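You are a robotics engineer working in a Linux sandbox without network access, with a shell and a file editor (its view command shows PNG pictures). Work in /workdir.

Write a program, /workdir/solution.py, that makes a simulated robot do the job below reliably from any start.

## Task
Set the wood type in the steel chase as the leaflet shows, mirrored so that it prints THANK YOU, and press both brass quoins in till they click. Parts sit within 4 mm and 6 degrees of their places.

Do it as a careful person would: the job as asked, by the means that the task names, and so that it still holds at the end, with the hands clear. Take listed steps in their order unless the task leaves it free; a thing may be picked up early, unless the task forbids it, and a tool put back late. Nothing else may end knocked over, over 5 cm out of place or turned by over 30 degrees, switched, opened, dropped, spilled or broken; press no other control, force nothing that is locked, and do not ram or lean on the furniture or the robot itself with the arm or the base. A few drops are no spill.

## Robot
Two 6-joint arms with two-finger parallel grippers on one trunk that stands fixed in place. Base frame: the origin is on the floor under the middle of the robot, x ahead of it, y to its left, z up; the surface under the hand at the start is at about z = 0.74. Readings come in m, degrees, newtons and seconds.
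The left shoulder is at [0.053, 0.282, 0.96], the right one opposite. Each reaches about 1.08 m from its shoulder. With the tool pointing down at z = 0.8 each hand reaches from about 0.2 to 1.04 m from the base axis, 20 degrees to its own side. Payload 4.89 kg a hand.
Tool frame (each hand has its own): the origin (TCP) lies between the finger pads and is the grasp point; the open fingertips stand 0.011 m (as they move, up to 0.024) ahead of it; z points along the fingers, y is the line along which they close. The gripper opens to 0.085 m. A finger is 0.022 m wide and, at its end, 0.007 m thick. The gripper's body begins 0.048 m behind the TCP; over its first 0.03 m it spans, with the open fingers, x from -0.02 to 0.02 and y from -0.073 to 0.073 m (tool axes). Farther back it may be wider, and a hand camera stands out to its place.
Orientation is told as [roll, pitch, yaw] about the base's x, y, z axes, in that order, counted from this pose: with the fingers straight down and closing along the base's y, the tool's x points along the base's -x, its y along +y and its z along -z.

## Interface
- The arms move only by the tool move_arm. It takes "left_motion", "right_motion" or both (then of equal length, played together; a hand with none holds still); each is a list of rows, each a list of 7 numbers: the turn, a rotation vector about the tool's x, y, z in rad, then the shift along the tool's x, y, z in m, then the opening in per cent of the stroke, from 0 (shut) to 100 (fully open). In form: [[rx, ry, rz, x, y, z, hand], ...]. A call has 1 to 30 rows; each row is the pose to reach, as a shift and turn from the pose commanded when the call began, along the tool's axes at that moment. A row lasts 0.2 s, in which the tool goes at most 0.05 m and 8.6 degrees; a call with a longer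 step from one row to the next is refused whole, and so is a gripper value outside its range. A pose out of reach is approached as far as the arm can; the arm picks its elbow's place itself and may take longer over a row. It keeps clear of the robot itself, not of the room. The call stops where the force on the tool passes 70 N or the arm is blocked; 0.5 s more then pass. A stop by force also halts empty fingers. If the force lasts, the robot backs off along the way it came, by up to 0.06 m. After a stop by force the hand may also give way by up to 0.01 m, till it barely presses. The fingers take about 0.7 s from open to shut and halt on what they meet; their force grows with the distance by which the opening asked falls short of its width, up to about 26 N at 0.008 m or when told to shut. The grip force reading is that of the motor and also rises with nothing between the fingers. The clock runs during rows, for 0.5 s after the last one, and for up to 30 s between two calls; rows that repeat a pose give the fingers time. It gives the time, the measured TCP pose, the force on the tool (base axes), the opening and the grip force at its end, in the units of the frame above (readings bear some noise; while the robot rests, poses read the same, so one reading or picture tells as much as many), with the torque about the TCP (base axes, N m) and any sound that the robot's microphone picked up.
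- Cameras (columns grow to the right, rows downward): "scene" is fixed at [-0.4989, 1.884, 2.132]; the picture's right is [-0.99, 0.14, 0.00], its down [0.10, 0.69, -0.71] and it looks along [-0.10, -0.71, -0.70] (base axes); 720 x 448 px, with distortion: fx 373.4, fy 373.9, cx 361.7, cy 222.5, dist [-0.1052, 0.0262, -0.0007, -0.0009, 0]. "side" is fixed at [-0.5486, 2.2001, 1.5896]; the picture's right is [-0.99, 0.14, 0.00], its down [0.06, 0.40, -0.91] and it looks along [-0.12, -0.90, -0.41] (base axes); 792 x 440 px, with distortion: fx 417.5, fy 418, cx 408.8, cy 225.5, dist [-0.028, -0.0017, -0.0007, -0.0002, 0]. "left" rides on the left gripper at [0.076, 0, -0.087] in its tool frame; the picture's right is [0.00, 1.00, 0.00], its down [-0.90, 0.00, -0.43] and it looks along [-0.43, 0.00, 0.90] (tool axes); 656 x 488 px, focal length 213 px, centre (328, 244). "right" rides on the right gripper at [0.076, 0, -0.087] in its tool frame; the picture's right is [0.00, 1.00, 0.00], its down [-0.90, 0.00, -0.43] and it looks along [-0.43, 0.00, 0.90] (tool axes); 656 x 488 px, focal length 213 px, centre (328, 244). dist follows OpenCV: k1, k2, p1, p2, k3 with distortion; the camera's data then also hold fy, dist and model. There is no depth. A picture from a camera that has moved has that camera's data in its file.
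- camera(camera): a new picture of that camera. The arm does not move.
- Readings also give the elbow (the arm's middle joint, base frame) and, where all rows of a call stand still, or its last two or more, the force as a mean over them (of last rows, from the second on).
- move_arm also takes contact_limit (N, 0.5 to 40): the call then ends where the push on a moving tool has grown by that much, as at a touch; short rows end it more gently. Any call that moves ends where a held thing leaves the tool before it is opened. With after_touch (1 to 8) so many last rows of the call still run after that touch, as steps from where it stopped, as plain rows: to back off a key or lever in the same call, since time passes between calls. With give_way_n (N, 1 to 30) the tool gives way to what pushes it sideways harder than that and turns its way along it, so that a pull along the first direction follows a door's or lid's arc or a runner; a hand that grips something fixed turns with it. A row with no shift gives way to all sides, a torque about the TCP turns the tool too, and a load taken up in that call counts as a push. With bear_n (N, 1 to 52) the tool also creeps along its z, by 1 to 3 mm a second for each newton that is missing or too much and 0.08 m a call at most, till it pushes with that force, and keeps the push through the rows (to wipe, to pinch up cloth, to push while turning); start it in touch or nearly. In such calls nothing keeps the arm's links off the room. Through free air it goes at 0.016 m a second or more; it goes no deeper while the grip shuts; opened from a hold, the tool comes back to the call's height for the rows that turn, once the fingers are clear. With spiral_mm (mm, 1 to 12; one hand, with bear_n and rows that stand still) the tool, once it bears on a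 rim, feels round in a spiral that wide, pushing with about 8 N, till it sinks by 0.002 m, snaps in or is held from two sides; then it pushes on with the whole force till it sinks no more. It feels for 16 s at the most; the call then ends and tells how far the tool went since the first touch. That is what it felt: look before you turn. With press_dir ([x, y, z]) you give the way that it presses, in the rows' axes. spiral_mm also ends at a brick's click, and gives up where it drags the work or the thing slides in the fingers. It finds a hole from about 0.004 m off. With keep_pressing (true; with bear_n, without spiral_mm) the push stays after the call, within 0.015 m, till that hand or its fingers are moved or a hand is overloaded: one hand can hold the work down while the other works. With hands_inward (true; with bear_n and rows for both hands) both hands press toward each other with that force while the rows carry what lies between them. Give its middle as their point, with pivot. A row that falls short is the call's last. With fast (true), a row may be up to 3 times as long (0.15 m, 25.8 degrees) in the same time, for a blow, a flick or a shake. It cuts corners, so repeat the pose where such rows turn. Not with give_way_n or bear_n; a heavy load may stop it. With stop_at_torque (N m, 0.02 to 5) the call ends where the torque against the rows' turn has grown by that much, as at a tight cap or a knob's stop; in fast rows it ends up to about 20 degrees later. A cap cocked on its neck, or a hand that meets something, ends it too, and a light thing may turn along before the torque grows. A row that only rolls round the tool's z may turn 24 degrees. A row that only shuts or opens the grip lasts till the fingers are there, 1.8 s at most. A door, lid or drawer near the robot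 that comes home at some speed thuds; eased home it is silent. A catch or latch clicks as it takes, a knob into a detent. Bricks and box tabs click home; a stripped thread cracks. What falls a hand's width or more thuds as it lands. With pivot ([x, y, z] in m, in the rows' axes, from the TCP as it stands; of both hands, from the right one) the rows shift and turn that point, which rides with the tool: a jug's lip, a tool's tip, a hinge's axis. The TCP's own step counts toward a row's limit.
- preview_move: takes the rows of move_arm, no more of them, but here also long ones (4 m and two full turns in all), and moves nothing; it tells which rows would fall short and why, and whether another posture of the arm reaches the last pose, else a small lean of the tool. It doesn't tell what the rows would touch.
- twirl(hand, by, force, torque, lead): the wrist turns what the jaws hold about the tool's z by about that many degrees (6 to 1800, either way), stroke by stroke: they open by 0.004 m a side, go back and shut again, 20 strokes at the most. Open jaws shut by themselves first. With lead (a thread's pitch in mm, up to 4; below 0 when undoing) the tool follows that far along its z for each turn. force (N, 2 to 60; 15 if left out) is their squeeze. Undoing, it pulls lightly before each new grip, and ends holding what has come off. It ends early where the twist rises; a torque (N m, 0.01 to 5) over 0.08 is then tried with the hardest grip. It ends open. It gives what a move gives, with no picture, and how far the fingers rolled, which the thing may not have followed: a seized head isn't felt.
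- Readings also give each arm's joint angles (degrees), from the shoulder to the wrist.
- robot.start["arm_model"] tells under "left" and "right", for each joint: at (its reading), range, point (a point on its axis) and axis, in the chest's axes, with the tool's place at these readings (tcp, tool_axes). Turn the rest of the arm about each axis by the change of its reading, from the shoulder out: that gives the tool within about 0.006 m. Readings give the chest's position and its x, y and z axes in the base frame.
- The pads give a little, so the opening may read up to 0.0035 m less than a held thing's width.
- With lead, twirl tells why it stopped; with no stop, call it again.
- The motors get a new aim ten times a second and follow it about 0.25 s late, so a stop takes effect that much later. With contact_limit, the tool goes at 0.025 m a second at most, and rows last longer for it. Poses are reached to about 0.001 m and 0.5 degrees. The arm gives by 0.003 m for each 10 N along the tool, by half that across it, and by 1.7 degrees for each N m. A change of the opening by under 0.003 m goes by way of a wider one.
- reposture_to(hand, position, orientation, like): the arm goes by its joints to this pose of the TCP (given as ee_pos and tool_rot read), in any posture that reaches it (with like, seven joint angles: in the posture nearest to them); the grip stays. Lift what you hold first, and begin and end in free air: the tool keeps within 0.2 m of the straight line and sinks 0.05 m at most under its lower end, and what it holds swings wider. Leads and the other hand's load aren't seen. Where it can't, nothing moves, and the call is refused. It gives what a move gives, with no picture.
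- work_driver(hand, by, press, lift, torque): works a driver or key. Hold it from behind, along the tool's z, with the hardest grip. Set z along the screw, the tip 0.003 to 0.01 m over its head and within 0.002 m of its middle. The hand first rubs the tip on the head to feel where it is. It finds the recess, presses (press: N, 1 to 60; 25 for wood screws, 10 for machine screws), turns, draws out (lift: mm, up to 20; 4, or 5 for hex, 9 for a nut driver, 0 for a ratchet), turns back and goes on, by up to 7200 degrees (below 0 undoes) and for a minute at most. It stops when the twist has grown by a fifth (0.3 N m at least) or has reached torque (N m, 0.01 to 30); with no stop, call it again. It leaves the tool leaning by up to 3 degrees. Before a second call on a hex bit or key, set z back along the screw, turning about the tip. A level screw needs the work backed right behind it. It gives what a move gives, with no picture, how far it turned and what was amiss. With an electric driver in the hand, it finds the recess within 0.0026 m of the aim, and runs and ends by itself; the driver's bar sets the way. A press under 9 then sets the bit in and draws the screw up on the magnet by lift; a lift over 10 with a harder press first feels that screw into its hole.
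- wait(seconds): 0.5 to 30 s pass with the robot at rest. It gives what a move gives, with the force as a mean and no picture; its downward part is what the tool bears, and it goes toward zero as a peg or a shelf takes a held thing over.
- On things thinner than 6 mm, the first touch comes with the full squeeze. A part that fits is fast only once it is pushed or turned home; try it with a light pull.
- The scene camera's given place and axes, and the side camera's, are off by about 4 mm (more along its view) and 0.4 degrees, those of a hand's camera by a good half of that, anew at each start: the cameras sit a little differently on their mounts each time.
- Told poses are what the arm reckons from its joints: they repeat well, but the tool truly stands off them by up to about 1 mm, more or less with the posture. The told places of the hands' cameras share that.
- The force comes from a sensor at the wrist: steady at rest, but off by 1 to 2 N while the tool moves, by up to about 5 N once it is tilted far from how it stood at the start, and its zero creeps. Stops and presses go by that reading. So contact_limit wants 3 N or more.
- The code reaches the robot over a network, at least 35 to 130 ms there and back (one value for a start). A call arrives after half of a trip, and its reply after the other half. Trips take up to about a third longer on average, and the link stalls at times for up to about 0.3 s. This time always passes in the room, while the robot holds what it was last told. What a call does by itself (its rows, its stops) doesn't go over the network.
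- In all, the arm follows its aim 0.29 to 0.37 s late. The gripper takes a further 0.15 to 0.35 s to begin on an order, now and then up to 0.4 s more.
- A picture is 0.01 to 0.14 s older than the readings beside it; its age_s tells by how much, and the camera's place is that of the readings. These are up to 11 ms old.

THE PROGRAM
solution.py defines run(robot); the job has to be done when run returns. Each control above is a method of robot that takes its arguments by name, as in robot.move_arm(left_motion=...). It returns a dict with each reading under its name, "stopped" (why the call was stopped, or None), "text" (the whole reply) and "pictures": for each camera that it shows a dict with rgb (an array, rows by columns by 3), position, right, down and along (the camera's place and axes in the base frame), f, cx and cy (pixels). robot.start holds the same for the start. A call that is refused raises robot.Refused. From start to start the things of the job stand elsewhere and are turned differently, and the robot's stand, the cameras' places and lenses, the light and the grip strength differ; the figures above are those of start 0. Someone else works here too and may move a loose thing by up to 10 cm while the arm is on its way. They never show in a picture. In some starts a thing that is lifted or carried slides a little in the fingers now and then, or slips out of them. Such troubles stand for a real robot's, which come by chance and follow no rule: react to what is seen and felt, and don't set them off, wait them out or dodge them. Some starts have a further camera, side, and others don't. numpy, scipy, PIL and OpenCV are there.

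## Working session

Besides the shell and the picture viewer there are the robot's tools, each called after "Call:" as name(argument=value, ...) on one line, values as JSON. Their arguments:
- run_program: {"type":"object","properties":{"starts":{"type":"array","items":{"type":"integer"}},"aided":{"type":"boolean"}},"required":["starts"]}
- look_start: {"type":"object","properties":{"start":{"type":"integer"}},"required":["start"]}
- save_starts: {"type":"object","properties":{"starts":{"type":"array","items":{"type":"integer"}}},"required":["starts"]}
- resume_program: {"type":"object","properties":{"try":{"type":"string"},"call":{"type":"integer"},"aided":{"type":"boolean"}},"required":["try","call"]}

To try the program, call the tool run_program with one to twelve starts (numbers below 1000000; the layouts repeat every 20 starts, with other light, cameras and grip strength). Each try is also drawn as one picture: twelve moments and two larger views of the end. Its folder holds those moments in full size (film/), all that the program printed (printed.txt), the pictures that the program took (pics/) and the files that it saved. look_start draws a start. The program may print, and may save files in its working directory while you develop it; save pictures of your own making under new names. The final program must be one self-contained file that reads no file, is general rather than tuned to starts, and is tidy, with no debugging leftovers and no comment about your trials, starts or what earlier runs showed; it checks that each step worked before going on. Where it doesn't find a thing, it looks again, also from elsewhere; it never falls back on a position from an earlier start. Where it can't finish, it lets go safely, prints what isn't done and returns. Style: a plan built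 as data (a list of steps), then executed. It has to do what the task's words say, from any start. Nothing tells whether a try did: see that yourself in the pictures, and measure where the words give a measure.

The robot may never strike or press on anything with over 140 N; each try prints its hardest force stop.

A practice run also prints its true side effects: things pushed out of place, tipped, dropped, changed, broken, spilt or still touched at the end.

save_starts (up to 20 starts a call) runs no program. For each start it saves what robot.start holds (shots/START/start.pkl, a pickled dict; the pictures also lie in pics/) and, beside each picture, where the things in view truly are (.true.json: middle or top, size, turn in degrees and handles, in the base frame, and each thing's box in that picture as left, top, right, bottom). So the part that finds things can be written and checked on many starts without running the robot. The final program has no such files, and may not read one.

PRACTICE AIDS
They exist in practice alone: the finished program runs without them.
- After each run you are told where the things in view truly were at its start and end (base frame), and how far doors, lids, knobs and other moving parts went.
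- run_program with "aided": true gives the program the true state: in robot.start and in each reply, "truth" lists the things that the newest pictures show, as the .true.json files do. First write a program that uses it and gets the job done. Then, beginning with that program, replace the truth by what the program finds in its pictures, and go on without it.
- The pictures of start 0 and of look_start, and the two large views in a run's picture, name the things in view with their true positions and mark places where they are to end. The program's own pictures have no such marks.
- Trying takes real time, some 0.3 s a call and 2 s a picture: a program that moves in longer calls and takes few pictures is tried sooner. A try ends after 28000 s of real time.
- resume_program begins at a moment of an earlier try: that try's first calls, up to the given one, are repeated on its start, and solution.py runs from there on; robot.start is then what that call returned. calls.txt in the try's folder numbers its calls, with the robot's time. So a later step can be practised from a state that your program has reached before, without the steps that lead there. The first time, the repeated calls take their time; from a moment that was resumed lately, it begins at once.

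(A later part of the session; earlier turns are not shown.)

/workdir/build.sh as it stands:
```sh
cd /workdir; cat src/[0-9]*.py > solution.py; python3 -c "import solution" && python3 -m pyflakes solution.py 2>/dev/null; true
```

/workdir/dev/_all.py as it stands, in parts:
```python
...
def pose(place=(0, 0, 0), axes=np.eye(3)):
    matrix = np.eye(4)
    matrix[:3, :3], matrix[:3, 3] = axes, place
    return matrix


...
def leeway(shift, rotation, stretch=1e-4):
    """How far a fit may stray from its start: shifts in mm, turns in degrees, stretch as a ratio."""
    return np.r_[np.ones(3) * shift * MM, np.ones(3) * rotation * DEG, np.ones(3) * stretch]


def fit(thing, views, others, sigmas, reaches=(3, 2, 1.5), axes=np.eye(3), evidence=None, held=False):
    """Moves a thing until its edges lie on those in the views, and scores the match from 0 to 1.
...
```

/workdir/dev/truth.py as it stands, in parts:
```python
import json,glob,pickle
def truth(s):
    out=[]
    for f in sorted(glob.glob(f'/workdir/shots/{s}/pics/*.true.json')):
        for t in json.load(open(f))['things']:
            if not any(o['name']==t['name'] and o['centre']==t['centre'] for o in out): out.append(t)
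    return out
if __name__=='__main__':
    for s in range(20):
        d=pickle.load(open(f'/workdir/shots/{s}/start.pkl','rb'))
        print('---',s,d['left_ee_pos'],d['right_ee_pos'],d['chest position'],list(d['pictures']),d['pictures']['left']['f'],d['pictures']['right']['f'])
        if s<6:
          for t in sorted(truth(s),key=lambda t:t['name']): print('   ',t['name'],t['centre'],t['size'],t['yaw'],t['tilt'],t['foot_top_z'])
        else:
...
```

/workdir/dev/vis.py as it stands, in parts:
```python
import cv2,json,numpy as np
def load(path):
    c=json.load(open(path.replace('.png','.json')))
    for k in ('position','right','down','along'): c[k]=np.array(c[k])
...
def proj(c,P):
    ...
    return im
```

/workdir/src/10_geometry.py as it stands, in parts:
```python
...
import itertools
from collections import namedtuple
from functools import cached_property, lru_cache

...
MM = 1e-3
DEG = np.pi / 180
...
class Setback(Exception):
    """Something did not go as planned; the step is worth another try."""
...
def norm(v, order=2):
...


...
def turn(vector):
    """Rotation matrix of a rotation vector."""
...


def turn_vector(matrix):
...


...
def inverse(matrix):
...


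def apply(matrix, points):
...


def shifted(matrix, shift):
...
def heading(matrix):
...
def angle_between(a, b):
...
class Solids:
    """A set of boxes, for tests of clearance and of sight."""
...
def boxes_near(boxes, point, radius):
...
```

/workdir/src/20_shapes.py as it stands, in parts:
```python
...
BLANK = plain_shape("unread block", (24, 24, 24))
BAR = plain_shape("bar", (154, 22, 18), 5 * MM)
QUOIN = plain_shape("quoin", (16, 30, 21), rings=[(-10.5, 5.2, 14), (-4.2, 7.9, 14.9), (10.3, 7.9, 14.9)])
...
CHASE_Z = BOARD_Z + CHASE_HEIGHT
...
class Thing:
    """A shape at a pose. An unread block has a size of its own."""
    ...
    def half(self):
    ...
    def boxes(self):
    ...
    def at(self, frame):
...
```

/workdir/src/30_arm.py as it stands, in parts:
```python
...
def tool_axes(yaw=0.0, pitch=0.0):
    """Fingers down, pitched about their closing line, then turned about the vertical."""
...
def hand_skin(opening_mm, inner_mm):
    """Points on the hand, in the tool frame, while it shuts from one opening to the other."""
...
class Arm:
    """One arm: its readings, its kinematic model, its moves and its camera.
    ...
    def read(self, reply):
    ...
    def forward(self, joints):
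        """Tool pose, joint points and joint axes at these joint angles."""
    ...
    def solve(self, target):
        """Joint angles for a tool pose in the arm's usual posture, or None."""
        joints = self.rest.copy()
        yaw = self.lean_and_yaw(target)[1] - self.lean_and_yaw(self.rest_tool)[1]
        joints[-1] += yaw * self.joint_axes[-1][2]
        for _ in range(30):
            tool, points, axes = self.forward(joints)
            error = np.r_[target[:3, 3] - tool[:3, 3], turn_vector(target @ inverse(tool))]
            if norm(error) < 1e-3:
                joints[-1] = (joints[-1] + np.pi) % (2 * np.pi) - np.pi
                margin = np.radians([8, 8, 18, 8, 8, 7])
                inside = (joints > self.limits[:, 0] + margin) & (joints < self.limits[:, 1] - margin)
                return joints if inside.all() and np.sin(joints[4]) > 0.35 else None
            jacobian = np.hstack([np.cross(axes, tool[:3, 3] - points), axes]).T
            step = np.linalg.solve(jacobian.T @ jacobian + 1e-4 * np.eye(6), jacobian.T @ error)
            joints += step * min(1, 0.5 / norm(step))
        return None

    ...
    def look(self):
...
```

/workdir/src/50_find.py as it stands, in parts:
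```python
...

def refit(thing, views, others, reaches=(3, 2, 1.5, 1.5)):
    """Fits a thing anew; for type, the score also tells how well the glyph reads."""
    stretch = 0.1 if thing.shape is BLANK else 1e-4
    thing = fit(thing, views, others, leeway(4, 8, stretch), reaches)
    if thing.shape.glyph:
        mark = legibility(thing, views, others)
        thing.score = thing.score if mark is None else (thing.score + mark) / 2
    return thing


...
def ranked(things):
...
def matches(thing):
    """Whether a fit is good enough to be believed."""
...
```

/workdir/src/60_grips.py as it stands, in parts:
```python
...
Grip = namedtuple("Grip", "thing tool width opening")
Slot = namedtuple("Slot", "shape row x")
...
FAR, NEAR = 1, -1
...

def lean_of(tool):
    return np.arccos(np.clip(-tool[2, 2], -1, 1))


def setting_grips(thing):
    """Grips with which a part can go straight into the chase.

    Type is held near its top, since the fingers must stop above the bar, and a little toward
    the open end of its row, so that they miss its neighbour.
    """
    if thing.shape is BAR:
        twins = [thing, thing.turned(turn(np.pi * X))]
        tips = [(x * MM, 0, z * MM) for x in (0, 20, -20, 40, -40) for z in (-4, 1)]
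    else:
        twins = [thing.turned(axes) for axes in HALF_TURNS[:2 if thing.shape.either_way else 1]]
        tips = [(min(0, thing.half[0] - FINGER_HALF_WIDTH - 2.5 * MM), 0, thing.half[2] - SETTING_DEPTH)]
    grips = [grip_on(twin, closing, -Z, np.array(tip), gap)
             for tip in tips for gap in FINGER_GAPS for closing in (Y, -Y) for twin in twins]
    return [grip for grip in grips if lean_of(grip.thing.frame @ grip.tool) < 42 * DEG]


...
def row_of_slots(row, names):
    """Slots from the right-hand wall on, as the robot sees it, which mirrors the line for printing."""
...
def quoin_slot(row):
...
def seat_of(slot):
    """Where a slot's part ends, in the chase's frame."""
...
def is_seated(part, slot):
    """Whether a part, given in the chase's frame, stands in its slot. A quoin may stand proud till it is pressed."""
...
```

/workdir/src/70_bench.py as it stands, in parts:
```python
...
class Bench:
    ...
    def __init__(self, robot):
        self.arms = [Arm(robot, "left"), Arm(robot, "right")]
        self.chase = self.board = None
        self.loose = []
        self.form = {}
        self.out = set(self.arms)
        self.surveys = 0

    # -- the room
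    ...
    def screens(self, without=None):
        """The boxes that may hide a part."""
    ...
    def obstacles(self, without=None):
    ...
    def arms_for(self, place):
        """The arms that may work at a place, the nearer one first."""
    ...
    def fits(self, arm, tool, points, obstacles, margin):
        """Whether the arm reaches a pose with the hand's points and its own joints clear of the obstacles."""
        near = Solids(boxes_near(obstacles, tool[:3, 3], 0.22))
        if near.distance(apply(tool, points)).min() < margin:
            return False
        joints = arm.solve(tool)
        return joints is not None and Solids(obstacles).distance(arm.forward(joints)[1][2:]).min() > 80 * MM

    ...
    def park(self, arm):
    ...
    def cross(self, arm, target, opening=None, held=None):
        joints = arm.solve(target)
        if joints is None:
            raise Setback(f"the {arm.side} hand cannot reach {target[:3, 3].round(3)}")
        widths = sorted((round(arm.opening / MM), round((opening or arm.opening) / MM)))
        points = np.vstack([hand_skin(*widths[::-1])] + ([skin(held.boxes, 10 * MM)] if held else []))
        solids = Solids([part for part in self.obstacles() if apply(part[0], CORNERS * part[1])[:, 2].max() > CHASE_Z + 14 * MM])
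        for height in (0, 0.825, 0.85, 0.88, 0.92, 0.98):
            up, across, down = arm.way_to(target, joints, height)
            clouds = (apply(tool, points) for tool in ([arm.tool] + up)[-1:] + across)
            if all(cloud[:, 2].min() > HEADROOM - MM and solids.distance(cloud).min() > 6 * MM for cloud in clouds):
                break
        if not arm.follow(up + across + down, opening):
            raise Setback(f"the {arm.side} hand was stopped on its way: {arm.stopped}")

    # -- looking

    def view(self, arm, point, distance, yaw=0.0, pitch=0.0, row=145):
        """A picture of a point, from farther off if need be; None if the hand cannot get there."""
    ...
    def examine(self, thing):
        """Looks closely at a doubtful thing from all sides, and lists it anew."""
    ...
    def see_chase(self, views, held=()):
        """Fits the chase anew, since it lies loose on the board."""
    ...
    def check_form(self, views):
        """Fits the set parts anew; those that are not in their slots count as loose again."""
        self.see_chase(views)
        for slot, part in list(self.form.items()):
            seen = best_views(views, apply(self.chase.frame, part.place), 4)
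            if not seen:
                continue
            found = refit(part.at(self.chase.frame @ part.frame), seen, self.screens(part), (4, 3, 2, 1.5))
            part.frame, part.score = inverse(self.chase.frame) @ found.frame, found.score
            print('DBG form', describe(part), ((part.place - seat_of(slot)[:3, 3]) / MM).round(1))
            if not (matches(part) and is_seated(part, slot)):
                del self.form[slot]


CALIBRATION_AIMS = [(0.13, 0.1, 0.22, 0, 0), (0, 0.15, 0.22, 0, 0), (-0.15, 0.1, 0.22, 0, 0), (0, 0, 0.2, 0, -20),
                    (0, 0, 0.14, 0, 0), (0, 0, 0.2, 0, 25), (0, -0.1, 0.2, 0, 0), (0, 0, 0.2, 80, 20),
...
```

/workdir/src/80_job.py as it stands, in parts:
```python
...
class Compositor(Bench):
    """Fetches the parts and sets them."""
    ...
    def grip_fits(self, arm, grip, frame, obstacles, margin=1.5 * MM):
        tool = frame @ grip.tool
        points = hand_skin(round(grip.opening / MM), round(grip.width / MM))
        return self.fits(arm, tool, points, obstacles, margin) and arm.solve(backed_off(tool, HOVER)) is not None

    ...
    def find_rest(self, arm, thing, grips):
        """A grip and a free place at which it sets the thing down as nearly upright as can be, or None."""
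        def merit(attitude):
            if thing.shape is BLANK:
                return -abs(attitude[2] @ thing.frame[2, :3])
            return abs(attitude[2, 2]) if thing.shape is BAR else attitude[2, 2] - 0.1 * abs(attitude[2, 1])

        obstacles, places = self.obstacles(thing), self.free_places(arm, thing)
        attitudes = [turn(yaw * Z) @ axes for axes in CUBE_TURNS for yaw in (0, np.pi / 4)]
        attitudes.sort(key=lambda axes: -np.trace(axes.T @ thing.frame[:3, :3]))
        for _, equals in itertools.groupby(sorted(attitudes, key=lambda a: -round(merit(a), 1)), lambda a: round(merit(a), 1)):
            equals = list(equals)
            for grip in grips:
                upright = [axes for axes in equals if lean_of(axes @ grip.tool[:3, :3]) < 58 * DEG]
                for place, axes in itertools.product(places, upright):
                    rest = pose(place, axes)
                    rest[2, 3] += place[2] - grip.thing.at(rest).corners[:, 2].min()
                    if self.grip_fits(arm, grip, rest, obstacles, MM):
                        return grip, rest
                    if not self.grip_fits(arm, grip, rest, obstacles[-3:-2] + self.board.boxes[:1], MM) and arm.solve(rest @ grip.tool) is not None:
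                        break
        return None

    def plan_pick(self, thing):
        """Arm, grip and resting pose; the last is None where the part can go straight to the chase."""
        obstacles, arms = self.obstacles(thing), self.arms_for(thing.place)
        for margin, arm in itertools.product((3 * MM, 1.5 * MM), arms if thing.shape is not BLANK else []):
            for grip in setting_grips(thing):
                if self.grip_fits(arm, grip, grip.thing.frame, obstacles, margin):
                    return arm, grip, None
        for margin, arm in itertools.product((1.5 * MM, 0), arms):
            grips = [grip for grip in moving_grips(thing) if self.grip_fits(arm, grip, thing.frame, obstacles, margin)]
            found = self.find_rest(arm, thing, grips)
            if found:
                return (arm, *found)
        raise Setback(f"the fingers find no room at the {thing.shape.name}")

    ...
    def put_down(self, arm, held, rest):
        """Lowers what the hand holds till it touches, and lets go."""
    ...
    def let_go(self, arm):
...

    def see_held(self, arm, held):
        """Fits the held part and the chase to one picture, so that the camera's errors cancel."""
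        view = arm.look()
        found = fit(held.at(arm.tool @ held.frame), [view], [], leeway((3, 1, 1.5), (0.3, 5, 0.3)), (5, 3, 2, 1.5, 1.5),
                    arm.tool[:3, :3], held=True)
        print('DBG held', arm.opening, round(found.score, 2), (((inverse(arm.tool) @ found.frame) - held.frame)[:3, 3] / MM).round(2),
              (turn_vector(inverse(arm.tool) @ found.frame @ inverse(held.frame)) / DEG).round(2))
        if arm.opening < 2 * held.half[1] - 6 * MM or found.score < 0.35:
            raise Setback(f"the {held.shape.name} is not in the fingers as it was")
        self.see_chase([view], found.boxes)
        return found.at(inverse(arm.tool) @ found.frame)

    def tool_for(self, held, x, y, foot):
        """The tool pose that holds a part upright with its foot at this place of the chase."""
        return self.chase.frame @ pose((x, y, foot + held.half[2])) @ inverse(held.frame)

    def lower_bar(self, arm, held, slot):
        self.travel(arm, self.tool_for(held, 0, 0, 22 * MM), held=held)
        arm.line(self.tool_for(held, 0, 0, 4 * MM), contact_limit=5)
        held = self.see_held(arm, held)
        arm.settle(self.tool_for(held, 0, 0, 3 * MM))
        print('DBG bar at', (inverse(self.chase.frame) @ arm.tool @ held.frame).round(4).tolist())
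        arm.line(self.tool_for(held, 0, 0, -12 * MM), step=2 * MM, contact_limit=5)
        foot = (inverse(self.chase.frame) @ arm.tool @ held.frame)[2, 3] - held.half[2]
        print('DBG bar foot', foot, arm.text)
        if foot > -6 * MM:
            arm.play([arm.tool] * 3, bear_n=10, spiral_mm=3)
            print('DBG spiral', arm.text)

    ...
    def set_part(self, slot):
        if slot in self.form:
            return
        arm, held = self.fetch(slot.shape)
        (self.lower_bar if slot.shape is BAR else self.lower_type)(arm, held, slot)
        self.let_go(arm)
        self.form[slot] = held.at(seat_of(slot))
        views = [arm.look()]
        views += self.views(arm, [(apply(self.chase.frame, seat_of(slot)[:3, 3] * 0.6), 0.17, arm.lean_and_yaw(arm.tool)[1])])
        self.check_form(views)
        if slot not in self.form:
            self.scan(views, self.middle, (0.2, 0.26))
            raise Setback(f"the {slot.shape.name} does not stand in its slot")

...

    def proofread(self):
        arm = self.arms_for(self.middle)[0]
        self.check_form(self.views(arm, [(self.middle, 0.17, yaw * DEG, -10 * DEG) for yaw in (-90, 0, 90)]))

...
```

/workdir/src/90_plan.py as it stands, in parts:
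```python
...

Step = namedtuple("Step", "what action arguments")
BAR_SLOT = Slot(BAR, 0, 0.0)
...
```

```bash
cd /workdir; grep 'held\|lowered\|slid\|bar foot\|spiral' runs/010_start{7,0,4}/printed.txt | cut -c15-160; cd dev; python3 - <<'E'
from h import *
class R: pass
r=R(); r.start=pickle.load(open('/workdir/shots/7/start.pkl','rb')); A=Arm(r,'right')
A.limits=A.limits*1.0; L=A.limits.copy(); A.limits=L+[[-1,1]]
for p in ((0.352,-0.264,0.777),(0.33,-0.3,0.777),(0.28,-0.3,0.777),(0.25,-0.35,0.777),(0.25,-0.2,0.777),(0.25,-0.1,0.777),(0.352,-0.264,0.83)):
    j=A.solve(pose(p,tool_axes(0.7))); print(p,None if j is None else (np.degrees(j),A.forward(j)[1][2:].tolist()))
print(np.degrees(L))
E
```

```text
7/printed.txt:DBG held 0.022 0.76 [ 0.73 -0.25 -0.16] [-0.   -0.39  0.05]
7/printed.txt:DBG bar foot -0.002016545937867596 t: 144.3 | stopped in row 5 (left hand): the force on the tool changed by as much as was asked; t
7/printed.txt:DBG spiral t: 147.4 | the left tool went since the first touch: [0.0002, 0.0005, -0.0077] | stopped in row 3 (left hand): it sank an
7/printed.txt:DBG held 0.03 0.74 [-1.33  0.36 -0.06] [ 0.   -0.57  0.01]
7/printed.txt:DBG lowered [55.7 26.2  5.6] -4.4 -5.3 None [3.5 0.4 1.1]
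7/printed.txt:DBG slid [58.  26.4  5.4] 0.0581 [ 4.   1.8 -0.3]
7/printed.txt:DBG held 0.03 0.74 [-1.49  0.1  -1.69] [-0.03 -1.61  0.04]
7/printed.txt:DBG lowered [31.9 26.2  7.6] -2.4 -2.6 None [ 0.6  0.3 -0.2]
7/printed.txt:DBG slid [33.8 26.1  7.1] 0.03415 [ 0.3  0.8 -0.4]
7/printed.txt:DBG held 0.03 0.67 [ 0.57 -0.3  -0.37] [ 0.04 -0.58 -0.06]
7/printed.txt:DBG lowered [ 5.6 26.2  5.6] -4.4 -4.4 None [-0.1 -0.2  0.4]
7/printed.txt:DBG slid [ 7.8 26.1  5.6] 0.0082 [-0.2  0.1  0.2]
7/printed.txt:DBG held 0.03 0.56 [-0.84 -0.01  0.17] [ 0.02  5.23 -0.02]
7/printed.txt:DBG lowered [-18.7  26.    5.2] -4.8 -4.9 None [-0.4  0.2  0.8]
7/printed.txt:DBG slid [-16.6  25.9   5.3] -0.0171 [-0.3  0.5  0.2]
7/printed.txt:DBG held 0.03 0.56 [ 0.26  0.17 -0.71] [ 0.01 -1.1  -0.03]
7/printed.txt:DBG lowered [-42.6  26.    6.2] -3.8 -4.5 None [0.  0.  0.3]
7/printed.txt:DBG slid [-40.7  26.    6.2] -0.0407 [0.4 0.2 0.6]
0/printed.txt:DBG held 0.0221 0.88 [-0.97  0.04  0.7 ] [ 0.   -1.16  0.04]
0/printed.txt:DBG bar foot -0.009104230930669938 t: 143.9 | stopped in row 8 (left hand): the force on the tool changed by as much as was asked; t
0/printed.txt:DBG held 0.03 0.68 [0.7  0.48 0.19] [ 0.   -0.51  0.01]
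0/printed.txt:DBG lowered [56.4 26.1  4.6] -5.4 -4.8 None [ 0.2 -0.7  0.6]
0/printed.txt:DBG slid [58.2 26.2  5.3] 0.0581 [-1.4  0.8 -1. ]
0/printed.txt:DBG held 0.03 0.81 [ 0.11  0.7  -0.61] [ 0.02 -1.28 -0.01]
0/printed.txt:DBG lowered [31.9 26.4  9.1] -0.9 -4.6 stopped in row 4 (right hand): the force on the tool changed by as much as was asked; the com
0/printed.txt:DBG lowered [31.7 25.5  5.4] -4.6 -4.6 None [-0.2 -0.5 -0.2]
0/printed.txt:DBG slid [33.7 25.5  5.5] 0.03415 [ 0.5  0.3 -0.6]
0/printed.txt:DBG held 0.03 0.76 [-0.02  0.21 -1.36] [ 0.01 -1.46 -0.01]
0/printed.txt:DBG lowered [ 5.6 26.   6.3] -3.7 -3.6 None [3.7 0.  0.4]
0/printed.txt:DBG slid [ 8.  26.3  6.2] 0.0082 [3.8 2.  0.3]
0/printed.txt:DBG held 0.03 0.76 [ 0.59  0.64 -0.92] [ 0.   -2.1   0.02]
0/printed.txt:DBG lowered [-20.9  26.1   6. ] -4.0 -3.8 None [-0.8 -0.2 -0.3]
0/printed.txt:DBG slid [-17.3  25.8   6.3] -0.0171 [-0.3  0.1 -0.1]
0/printed.txt:DBG held 0.03 0.69 [-0.66  0.35 -0.77] [-0.03 -1.35  0.02]
0/printed.txt:DBG lowered [-43.1  26.4   6.7] -3.3 -3.3 None [0.2 0.  0. ]
0/printed.txt:DBG slid [-41.2  26.4   6.6] -0.0407 [-1.8  1.1  0. ]
4/printed.txt:DBG held 0.022 0.9 [-0.22  0.42 -0.12] [0.01 0.62 0.09]
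4/printed.txt:DBG bar foot -0.010293052981456106 t: 145.7
4/printed.txt:DBG held 0.03 0.78 [-0.06  1.13  0.27] [-0.02 -1.61  0.05]
4/printed.txt:DBG lowered [56.1 26.1  5.2] -4.8 -4.5 None [-0.3  0.5 -0.6]
4/printed.txt:DBG slid [58.2 25.9  5.1] 0.0581 [ 0.3  0.4 -0.1]
4/printed.txt:DBG held 0.03 0.76 [ 0.16  1.22 -0.53] [-0.01 -1.3   0.04]
4/printed.txt:DBG lowered [32.4 26.   5.8] -4.2 -3.9 None [0.8 0.3 0. ]
4/printed.txt:DBG slid [33.7 26.   5.8] 0.03415 [ 1.4  0.9 -0.7]
4/printed.txt:DBG held 0.03 0.74 [-0.36  0.97 -0.56] [ 0.01 -0.46  0.01]
4/printed.txt:DBG lowered [ 4.4 26.1  5.2] -4.8 -4.1 None [0.3 0.1 0.4]
4/printed.txt:DBG slid [ 8.5 26.1  5.6] 0.0082 [1.4 0.6 0.2]
4/printed.txt:DBG held 0.03 0.75 [-0.4   1.19 -0.26] [-0.   -0.79  0.03]
4/printed.txt:DBG lowered [-19.1  25.9   6.1] -3.9 -4.0 None [ 0.3  0.6 -0.3]
4/printed.txt:DBG slid [-16.8  26.3   6.3] -0.0171 [ 0.   0.7 -0.4]
4/printed.txt:DBG held 0.03 0.75 [-0.67 -0.33  0.25] [-0.    1.51  0.01]
4/printed.txt:DBG lowered [-42.9  26.    5.6] -4.4 -4.5 None [ 2.  -0.4  0.1]
4/printed.txt:DBG slid [-41.1  25.9   5.5] -0.0407 [ 2.5  1.1 -0.4]
(0.352, -0.264, 0.777) (array([  4.22,   7.25, 150.44, 157.69,  90.  , -35.86]), [[0.11318696137404914, -0.40915847833647545, 1.3815738402838758], [0.26157766025943396, -0.3980843253552047, 1.0189654455147308], [0.25218611773668065, -0.27146563989242734, 1.0189654456372237], [0.351920680231204, -0.2640480129829178, 0.9189453603742099]])
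(0.33, -0.3, 0.777) (array([ -3.03,   2.9 , 155.95, 158.86,  90.  , -43.11]), [[0.08206186608434525, -0.41425140274851774, 1.3844280423082198], [0.2232419514948456, -0.4216061313599595, 1.0188581094806723], [0.2299078914184547, -0.2948147364460568, 1.018858109606395], [0.32978051034267764, -0.30004524420666584, 0.9188374948375064]])
(0.28, -0.3, 0.777) (array([ -3.75,  -4.31, 162.94, 158.62,  90.  , -43.83]), [[0.028750439933701355, -0.41104726789286605, 1.383768876590695], [0.17131814180647797, -0.4202715224765472, 1.0187803180753738], [0.17957577985983475, -0.2935738350743764, 1.0187803182051225], [0.2793742210885943, -0.3000574557686478, 0.9187590435083569]])
(0.25, -0.35, 0.777) (array([-21.35, -19.65, 170.08, 150.43,  90.  , -61.43]), [[-0.07036317717675278, -0.3616225742090404, 1.3602319275587833], [0.1098356176408124, -0.4319204004550755, 1.0193303372011244], [0.15602103718142052, -0.31365206318285177, 1.0193303373235132], [0.24918632490771703, -0.3500146352973252, 0.9193102687719503]])
(0.25, -0.2, 0.777) (array([ 21.74,   2.23, 156.65, 158.88,  90.  , -18.34]), [[0.07299901557830166, -0.4074553382537365, 1.3846506362465103], [0.20411658565673485, -0.3550581030284223, 1.0190142090480268], [0.15705745462726417, -0.2371346924348106, 1.0190142091686636], [0.24993722596089513, -0.20004813044041944, 0.9189944281380504]])
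(0.25, -0.1, 0.777) (array([ 38.2 ,  11.64, 144.06, 155.69,  90.  ,  -1.88]), [[0.12323331797701459, -0.36154785438839243, 1.3762381515072617], [0.24992846606486752, -0.2616935243683085, 1.0190200996618395], [0.17137768684636356, -0.1619424959854179, 1.0190200997827494], [0.24993825412213205, -0.10005313242890512, 0.919000274003845]])
(0.352, -0.264, 0.83) (array([  4.27,  -4.66, 147.49, 142.83,  90.  , -35.81]), [[0.025239003319195347, -0.41571228783857056, 1.3835674483854459], [0.2613943900547615, -0.39791633277713684, 1.0712515479957472], [0.2518895190081394, -0.27130610410004496, 1.0712515481193554], [0.35161716234208945, -0.2637984571578419, 0.9712312802062426]])
[[-170.  170.]
 [ -95.  112.]
 [   2.  164.]
 [ -66.  273.]
 [-170.  170.]
 [-175.  175.]]
```

View /workdir/runs/010_start4/film.png

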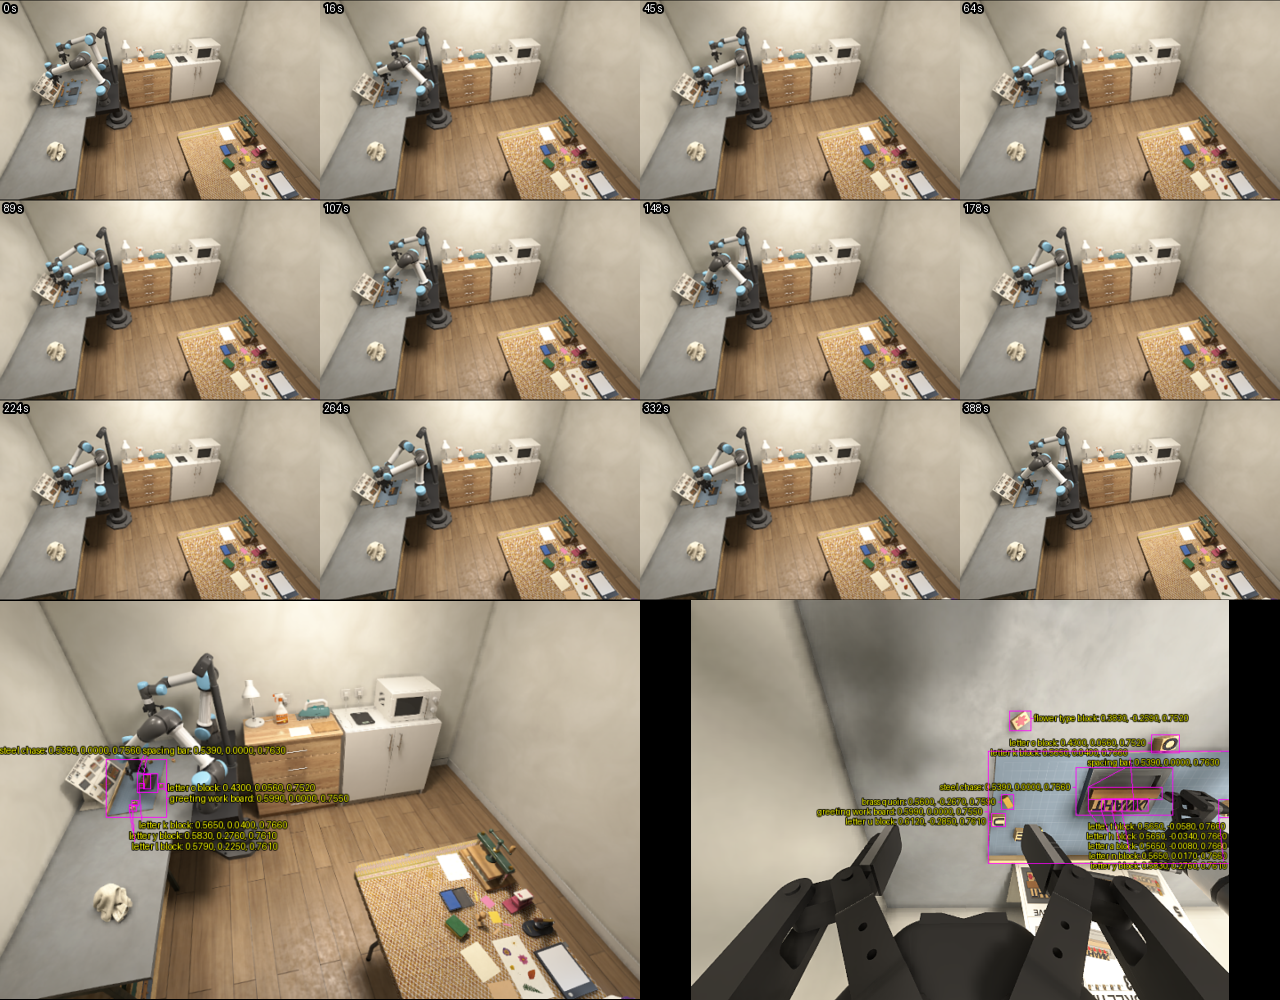

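```bash
cd /workdir; python3 - <<'E'
p='src/30_arm.py'; s=open(p).read()
s=s.replace('''                margin = np.radians([8, 8, 18, 8, 8, 7])
                inside = (joints > self.limits[:, 0] + margin) & (joints < self.limits[:, 1] - margin)
                return joints if inside.all() and np.sin(joints[4]) > 0.35 else None''',
'''                inside = (joints > self.limits[:, 0] + 7 * DEG) & (joints < self.limits[:, 1] - 7 * DEG)
                bent = joints[2] > 20 * DEG and np.sin(joints[4]) > 0.35
                return joints if inside.all() and bent else None''')
open(p,'w').write(s)

p='src/70_bench.py'; s=open(p).read()
a=s.index('            found = refit(part.at('); b=s.index('CALIBRATION_AIMS = ')
s=s[:a]+'''            others = self.screens(part)
            flat = pose((*part.place[:2], seat_of(slot)[2, 3]), turn(heading(part.frame) * Z))
            rise = 3 if slot.shape is QUOIN else 0.2
            found = refit(part.at(self.chase.frame @ flat), seen, others, (4, 3, 2, 1.5), leeway((3, 3, rise), (0.2, 0.2, 2)))
            free = refit(found, seen, others, (4, 3, 2, 1.5))
            print('DBG form', slot.shape.name, ((apply(inverse(self.chase.frame), found.place) - seat_of(slot)[:3, 3]) / MM).round(1), round(found.score, 2), round(free.score, 2), end='; ')
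            if free.score > found.score + 0.15:
                found = free
            part.frame, part.score = inverse(self.chase.frame) @ found.frame, found.score
            if not (matches(part) and is_seated(part, slot)):
                del self.form[slot]
        print()


'''+s[b:]
s=s.replace('''            raise Setback(f"the {arm.side} hand was stopped on its way: {arm.stopped}")
''','''            raise Setback(f"the {arm.side} hand was stopped on its way: {arm.stopped}")
        if norm(arm.tool[:3, 3] - target[:3, 3]) > 5 * MM or angle_between(arm.tool, target) > 3 * DEG:
            self.shunned.append((arm, target))
            raise Setback(f"the {arm.side} hand fell short of {target[:3, 3].round(3)}")
''')
s=s.replace('''        near = Solids(boxes_near(obstacles, tool[:3, 3], 0.22))
''','''        if any(other is arm and norm(bad[:3, 3] - tool[:3, 3]) < 50 * MM and angle_between(bad, tool) < 15 * DEG
               for other, bad in self.shunned):
            return False
        near = Solids(boxes_near(obstacles, tool[:3, 3], 0.22))
''')
s=s.replace('''        self.surveys = 0
''','''        self.shunned = []
        self.surveys = 0
''')
open(p,'w').write(s)

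p='src/50_find.py'; s=open(p).read()
s=s.replace('''def refit(thing, views, others, reaches=(3, 2, 1.5, 1.5)):
    """Fits a thing anew; for type, the score also tells how well the glyph reads."""
    stretch = 0.1 if thing.shape is BLANK else 1e-4
    thing = fit(thing, views, others, leeway(4, 8, stretch), reaches)
''','''def refit(thing, views, others, reaches=(3, 2, 1.5, 1.5), sigmas=None):
    """Fits a thing anew; for type, the score also tells how well the glyph reads."""
    if sigmas is None:
        sigmas = leeway(4, 8, 0.1) if thing.shape is BLANK else leeway(4, 8)
    thing = fit(thing, views, others, sigmas, reaches)
''')
open(p,'w').write(s)

p='src/80_job.py'; s=open(p).read()
a=s.index('    def see_held'); b=s.index('    def tool_for')
s=s[:a]+'''    def see_held(self, arm, held):
        """Fits the held part and the chase to one picture, so that the camera's errors cancel."""
        view, axes = arm.look(), arm.tool[:3, :3]
        found = fit(held.at(arm.tool @ held.frame), [view], [], leeway((2, 1, 0.2), (0.1, 0.2, 0.2)), (4, 3, 2, 1.5),
                    axes, held=True)
        slid = ranked(fit(held.at(arm.tool @ shifted(held.frame, down * MM * Z) @ pose(axes=turn(pitch * DEG * Y))), [view], [],
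                          leeway((4, 1, 3), (0.3, 8, 0.3)), (6, 4, 3, 2, 1.5), axes, held=True)
                      for down in (0, 4) for pitch in (0, 15, -15))[0]
        for f in (found, slid):
            print('DBG held', arm.opening, round(f.score, 2), (((inverse(arm.tool) @ f.frame) - held.frame)[:3, 3] / MM).round(2),
                  (turn_vector(inverse(arm.tool) @ f.frame @ inverse(held.frame)) / DEG).round(2))
        if slid.score > found.score + 0.1:
            found = slid
        if arm.opening < 2 * held.half[1] - 6 * MM or found.score < 0.35:
            raise Setback(f"the {held.shape.name} is not in the fingers as it was")
        held.frame = inverse(arm.tool) @ found.frame
        self.see_chase([view], found.boxes)

'''+s[b:]
s=s.replace("        held = self.see_held(arm, held)\n","        self.see_held(arm, held)\n")
s=s.replace('''                    if self.grip_fits(arm, grip, rest, obstacles, MM):
                        return grip, rest
                    if not self.grip_fits(arm, grip, rest, obstacles[-3:-2] + self.board.boxes[:1], MM) and arm.solve(rest @ grip.tool) is not None:
                        break
''','''                    if apply(rest @ grip.tool, grip_skin(grip))[:, 2].min() < place[2] + MM:
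                        continue
                    onward = setting_grips(thing.at(rest))
                    if self.grip_fits(arm, grip, rest, obstacles, MM) and (not onward or any(
                            self.grip_fits(arm, later, later.thing.frame, obstacles) for later in onward[:4])):
                        return grip, rest
''')
s=s.replace('''        points = hand_skin(round(grip.opening / MM), round(grip.width / MM))
        return self.fits(arm, tool, points, obstacles, margin) and''','''        return self.fits(arm, tool, grip_skin(grip), obstacles, margin) and''')
s=s.replace("itertools.product((3 * MM, 1.5 * MM), arms if thing.shape is not BLANK else [])","itertools.product((3 * MM, 1.5 * MM), arms)")
s=s.replace('''        if slot in self.form:
            return
        arm, held = self.fetch''','''        arm, held = self.fetch''')
a=s.index('    def proofread')
s=s[:a]+'''    def look_at_form(self):
        arm = self.arms_for(self.middle)[0]
        views = self.views(arm, [(self.middle, 0.19, yaw * DEG, -8 * DEG, 190) for yaw in (-90, 0, 90)])
        self.check_form(views)
        return views

    def proofread(self):
        count = len(self.form)
        self.look_at_form()
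        if len(self.form) < count:
            raise Setback("a part has left its place")

    # -- after a setback

    def free_the_hand(self):
        """Sets down what is still held, and raises the hands. Gives the place where a part may have fallen."""
        if self.carried is None:
            return None
        arm, held = self.carried
        place = apply(arm.tool, held.place)
        if arm.opening > 10 * MM:
            thing = held.at(arm.tool @ held.frame)
            found = self.find_rest(arm, thing, [Grip(thing, inverse(held.frame), arm.opening, arm.opening + 10 * MM)])
            if found:
                self.put_down(arm, held, found[1])
                return found[1][:3, 3]
        self.let_go(arm)
        return place

    def recover(self):
        """Frees the hands and looks again at what may have changed."""
        place = self.free_the_hand()
        if self.board is None or place is None:
            return
        ghost = Thing(BLANK, pose((*place[:2], CHASE_Z)))
        self.loose.append(ghost)
        self.examine(ghost)

    def withdraw(self):
        for arm in list(self.out):
            self.park(arm)
'''
open(p,'w').write(s)

p='src/60_grips.py'; s=open(p).read()
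s=s.replace('''def lean_of(tool):''','''def grip_skin(grip):
    return hand_skin(round(grip.opening / MM), round(grip.width / MM))


def lean_of(tool):''')
s=s.replace('''    if thing.shape is BAR:
        twins''','''    if thing.shape is BLANK:
        return []
    if thing.shape is BAR:
        twins''')
open(p,'w').write(s)

p='src/90_plan.py'; s=open(p).read()
a=s.index('Step = namedtuple')
s=s[:a]+'''Step = namedtuple("Step", "what action slots", defaults=[()])
TYPE_SLOTS = row_of_slots(FAR, "THANK") + row_of_slots(NEAR, ["flower", "Y", "O", "U", "flower"])
PLAN = [
    Step("find the chase", Compositor.get_bearings),
    Step("find the parts", Compositor.survey),
    Step("lay the spacing bar", Compositor.set_part, (Slot(BAR, 0, 0.0),)),
    *(Step(f"set the {slot.shape.name}", Compositor.set_part, (slot,)) for slot in TYPE_SLOTS),
    Step("proofread the type", Compositor.proofread),
    Step("put in the far quoin", Compositor.set_part, (quoin_slot(FAR),)),
    Step("press the far quoin", Compositor.press_quoin, (quoin_slot(FAR),)),
    Step("put in the near quoin", Compositor.set_part, (quoin_slot(NEAR),)),
    Step("press the near quoin", Compositor.press_quoin, (quoin_slot(NEAR),)),
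    Step("check the locked form", Compositor.proofread),
    Step("take the hands away", Compositor.withdraw),
]
TRIES = 4


def run(robot):
    compositor = Compositor(robot)
    done, setbacks = set(), Counter()
    while len(done) < len(PLAN):
        step = next(step for step in PLAN if step not in done)
        print('DBG STEP', step.what)
        try:
            step.action(compositor, *step.slots)
            done.add(step)
        except (Setback, robot.Refused) as setback:
            print(f"Setback at '{step.what}': {setback}")
            setbacks[step] += 1
            with suppress(Setback, robot.Refused):
                compositor.recover()
            if setbacks[step] == TRIES:
                break
        done = {step for step in done if all(slot in compositor.form for slot in step.slots)}
    undone = [step.what for step in PLAN if step not in done]
    print("Not done: " + "; ".join(undone) if undone else "THANK YOU is set and both quoins have clicked.")
'''
open(p,'w').write(s)
p='src/10_geometry.py'; s=open(p).read()
s=s.replace("from collections import namedtuple\n","from collections import Counter, namedtuple\nfrom contextlib import suppress\n")
open(p,'w').write(s)
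E
sh build.sh
```

```text
(no output)
```

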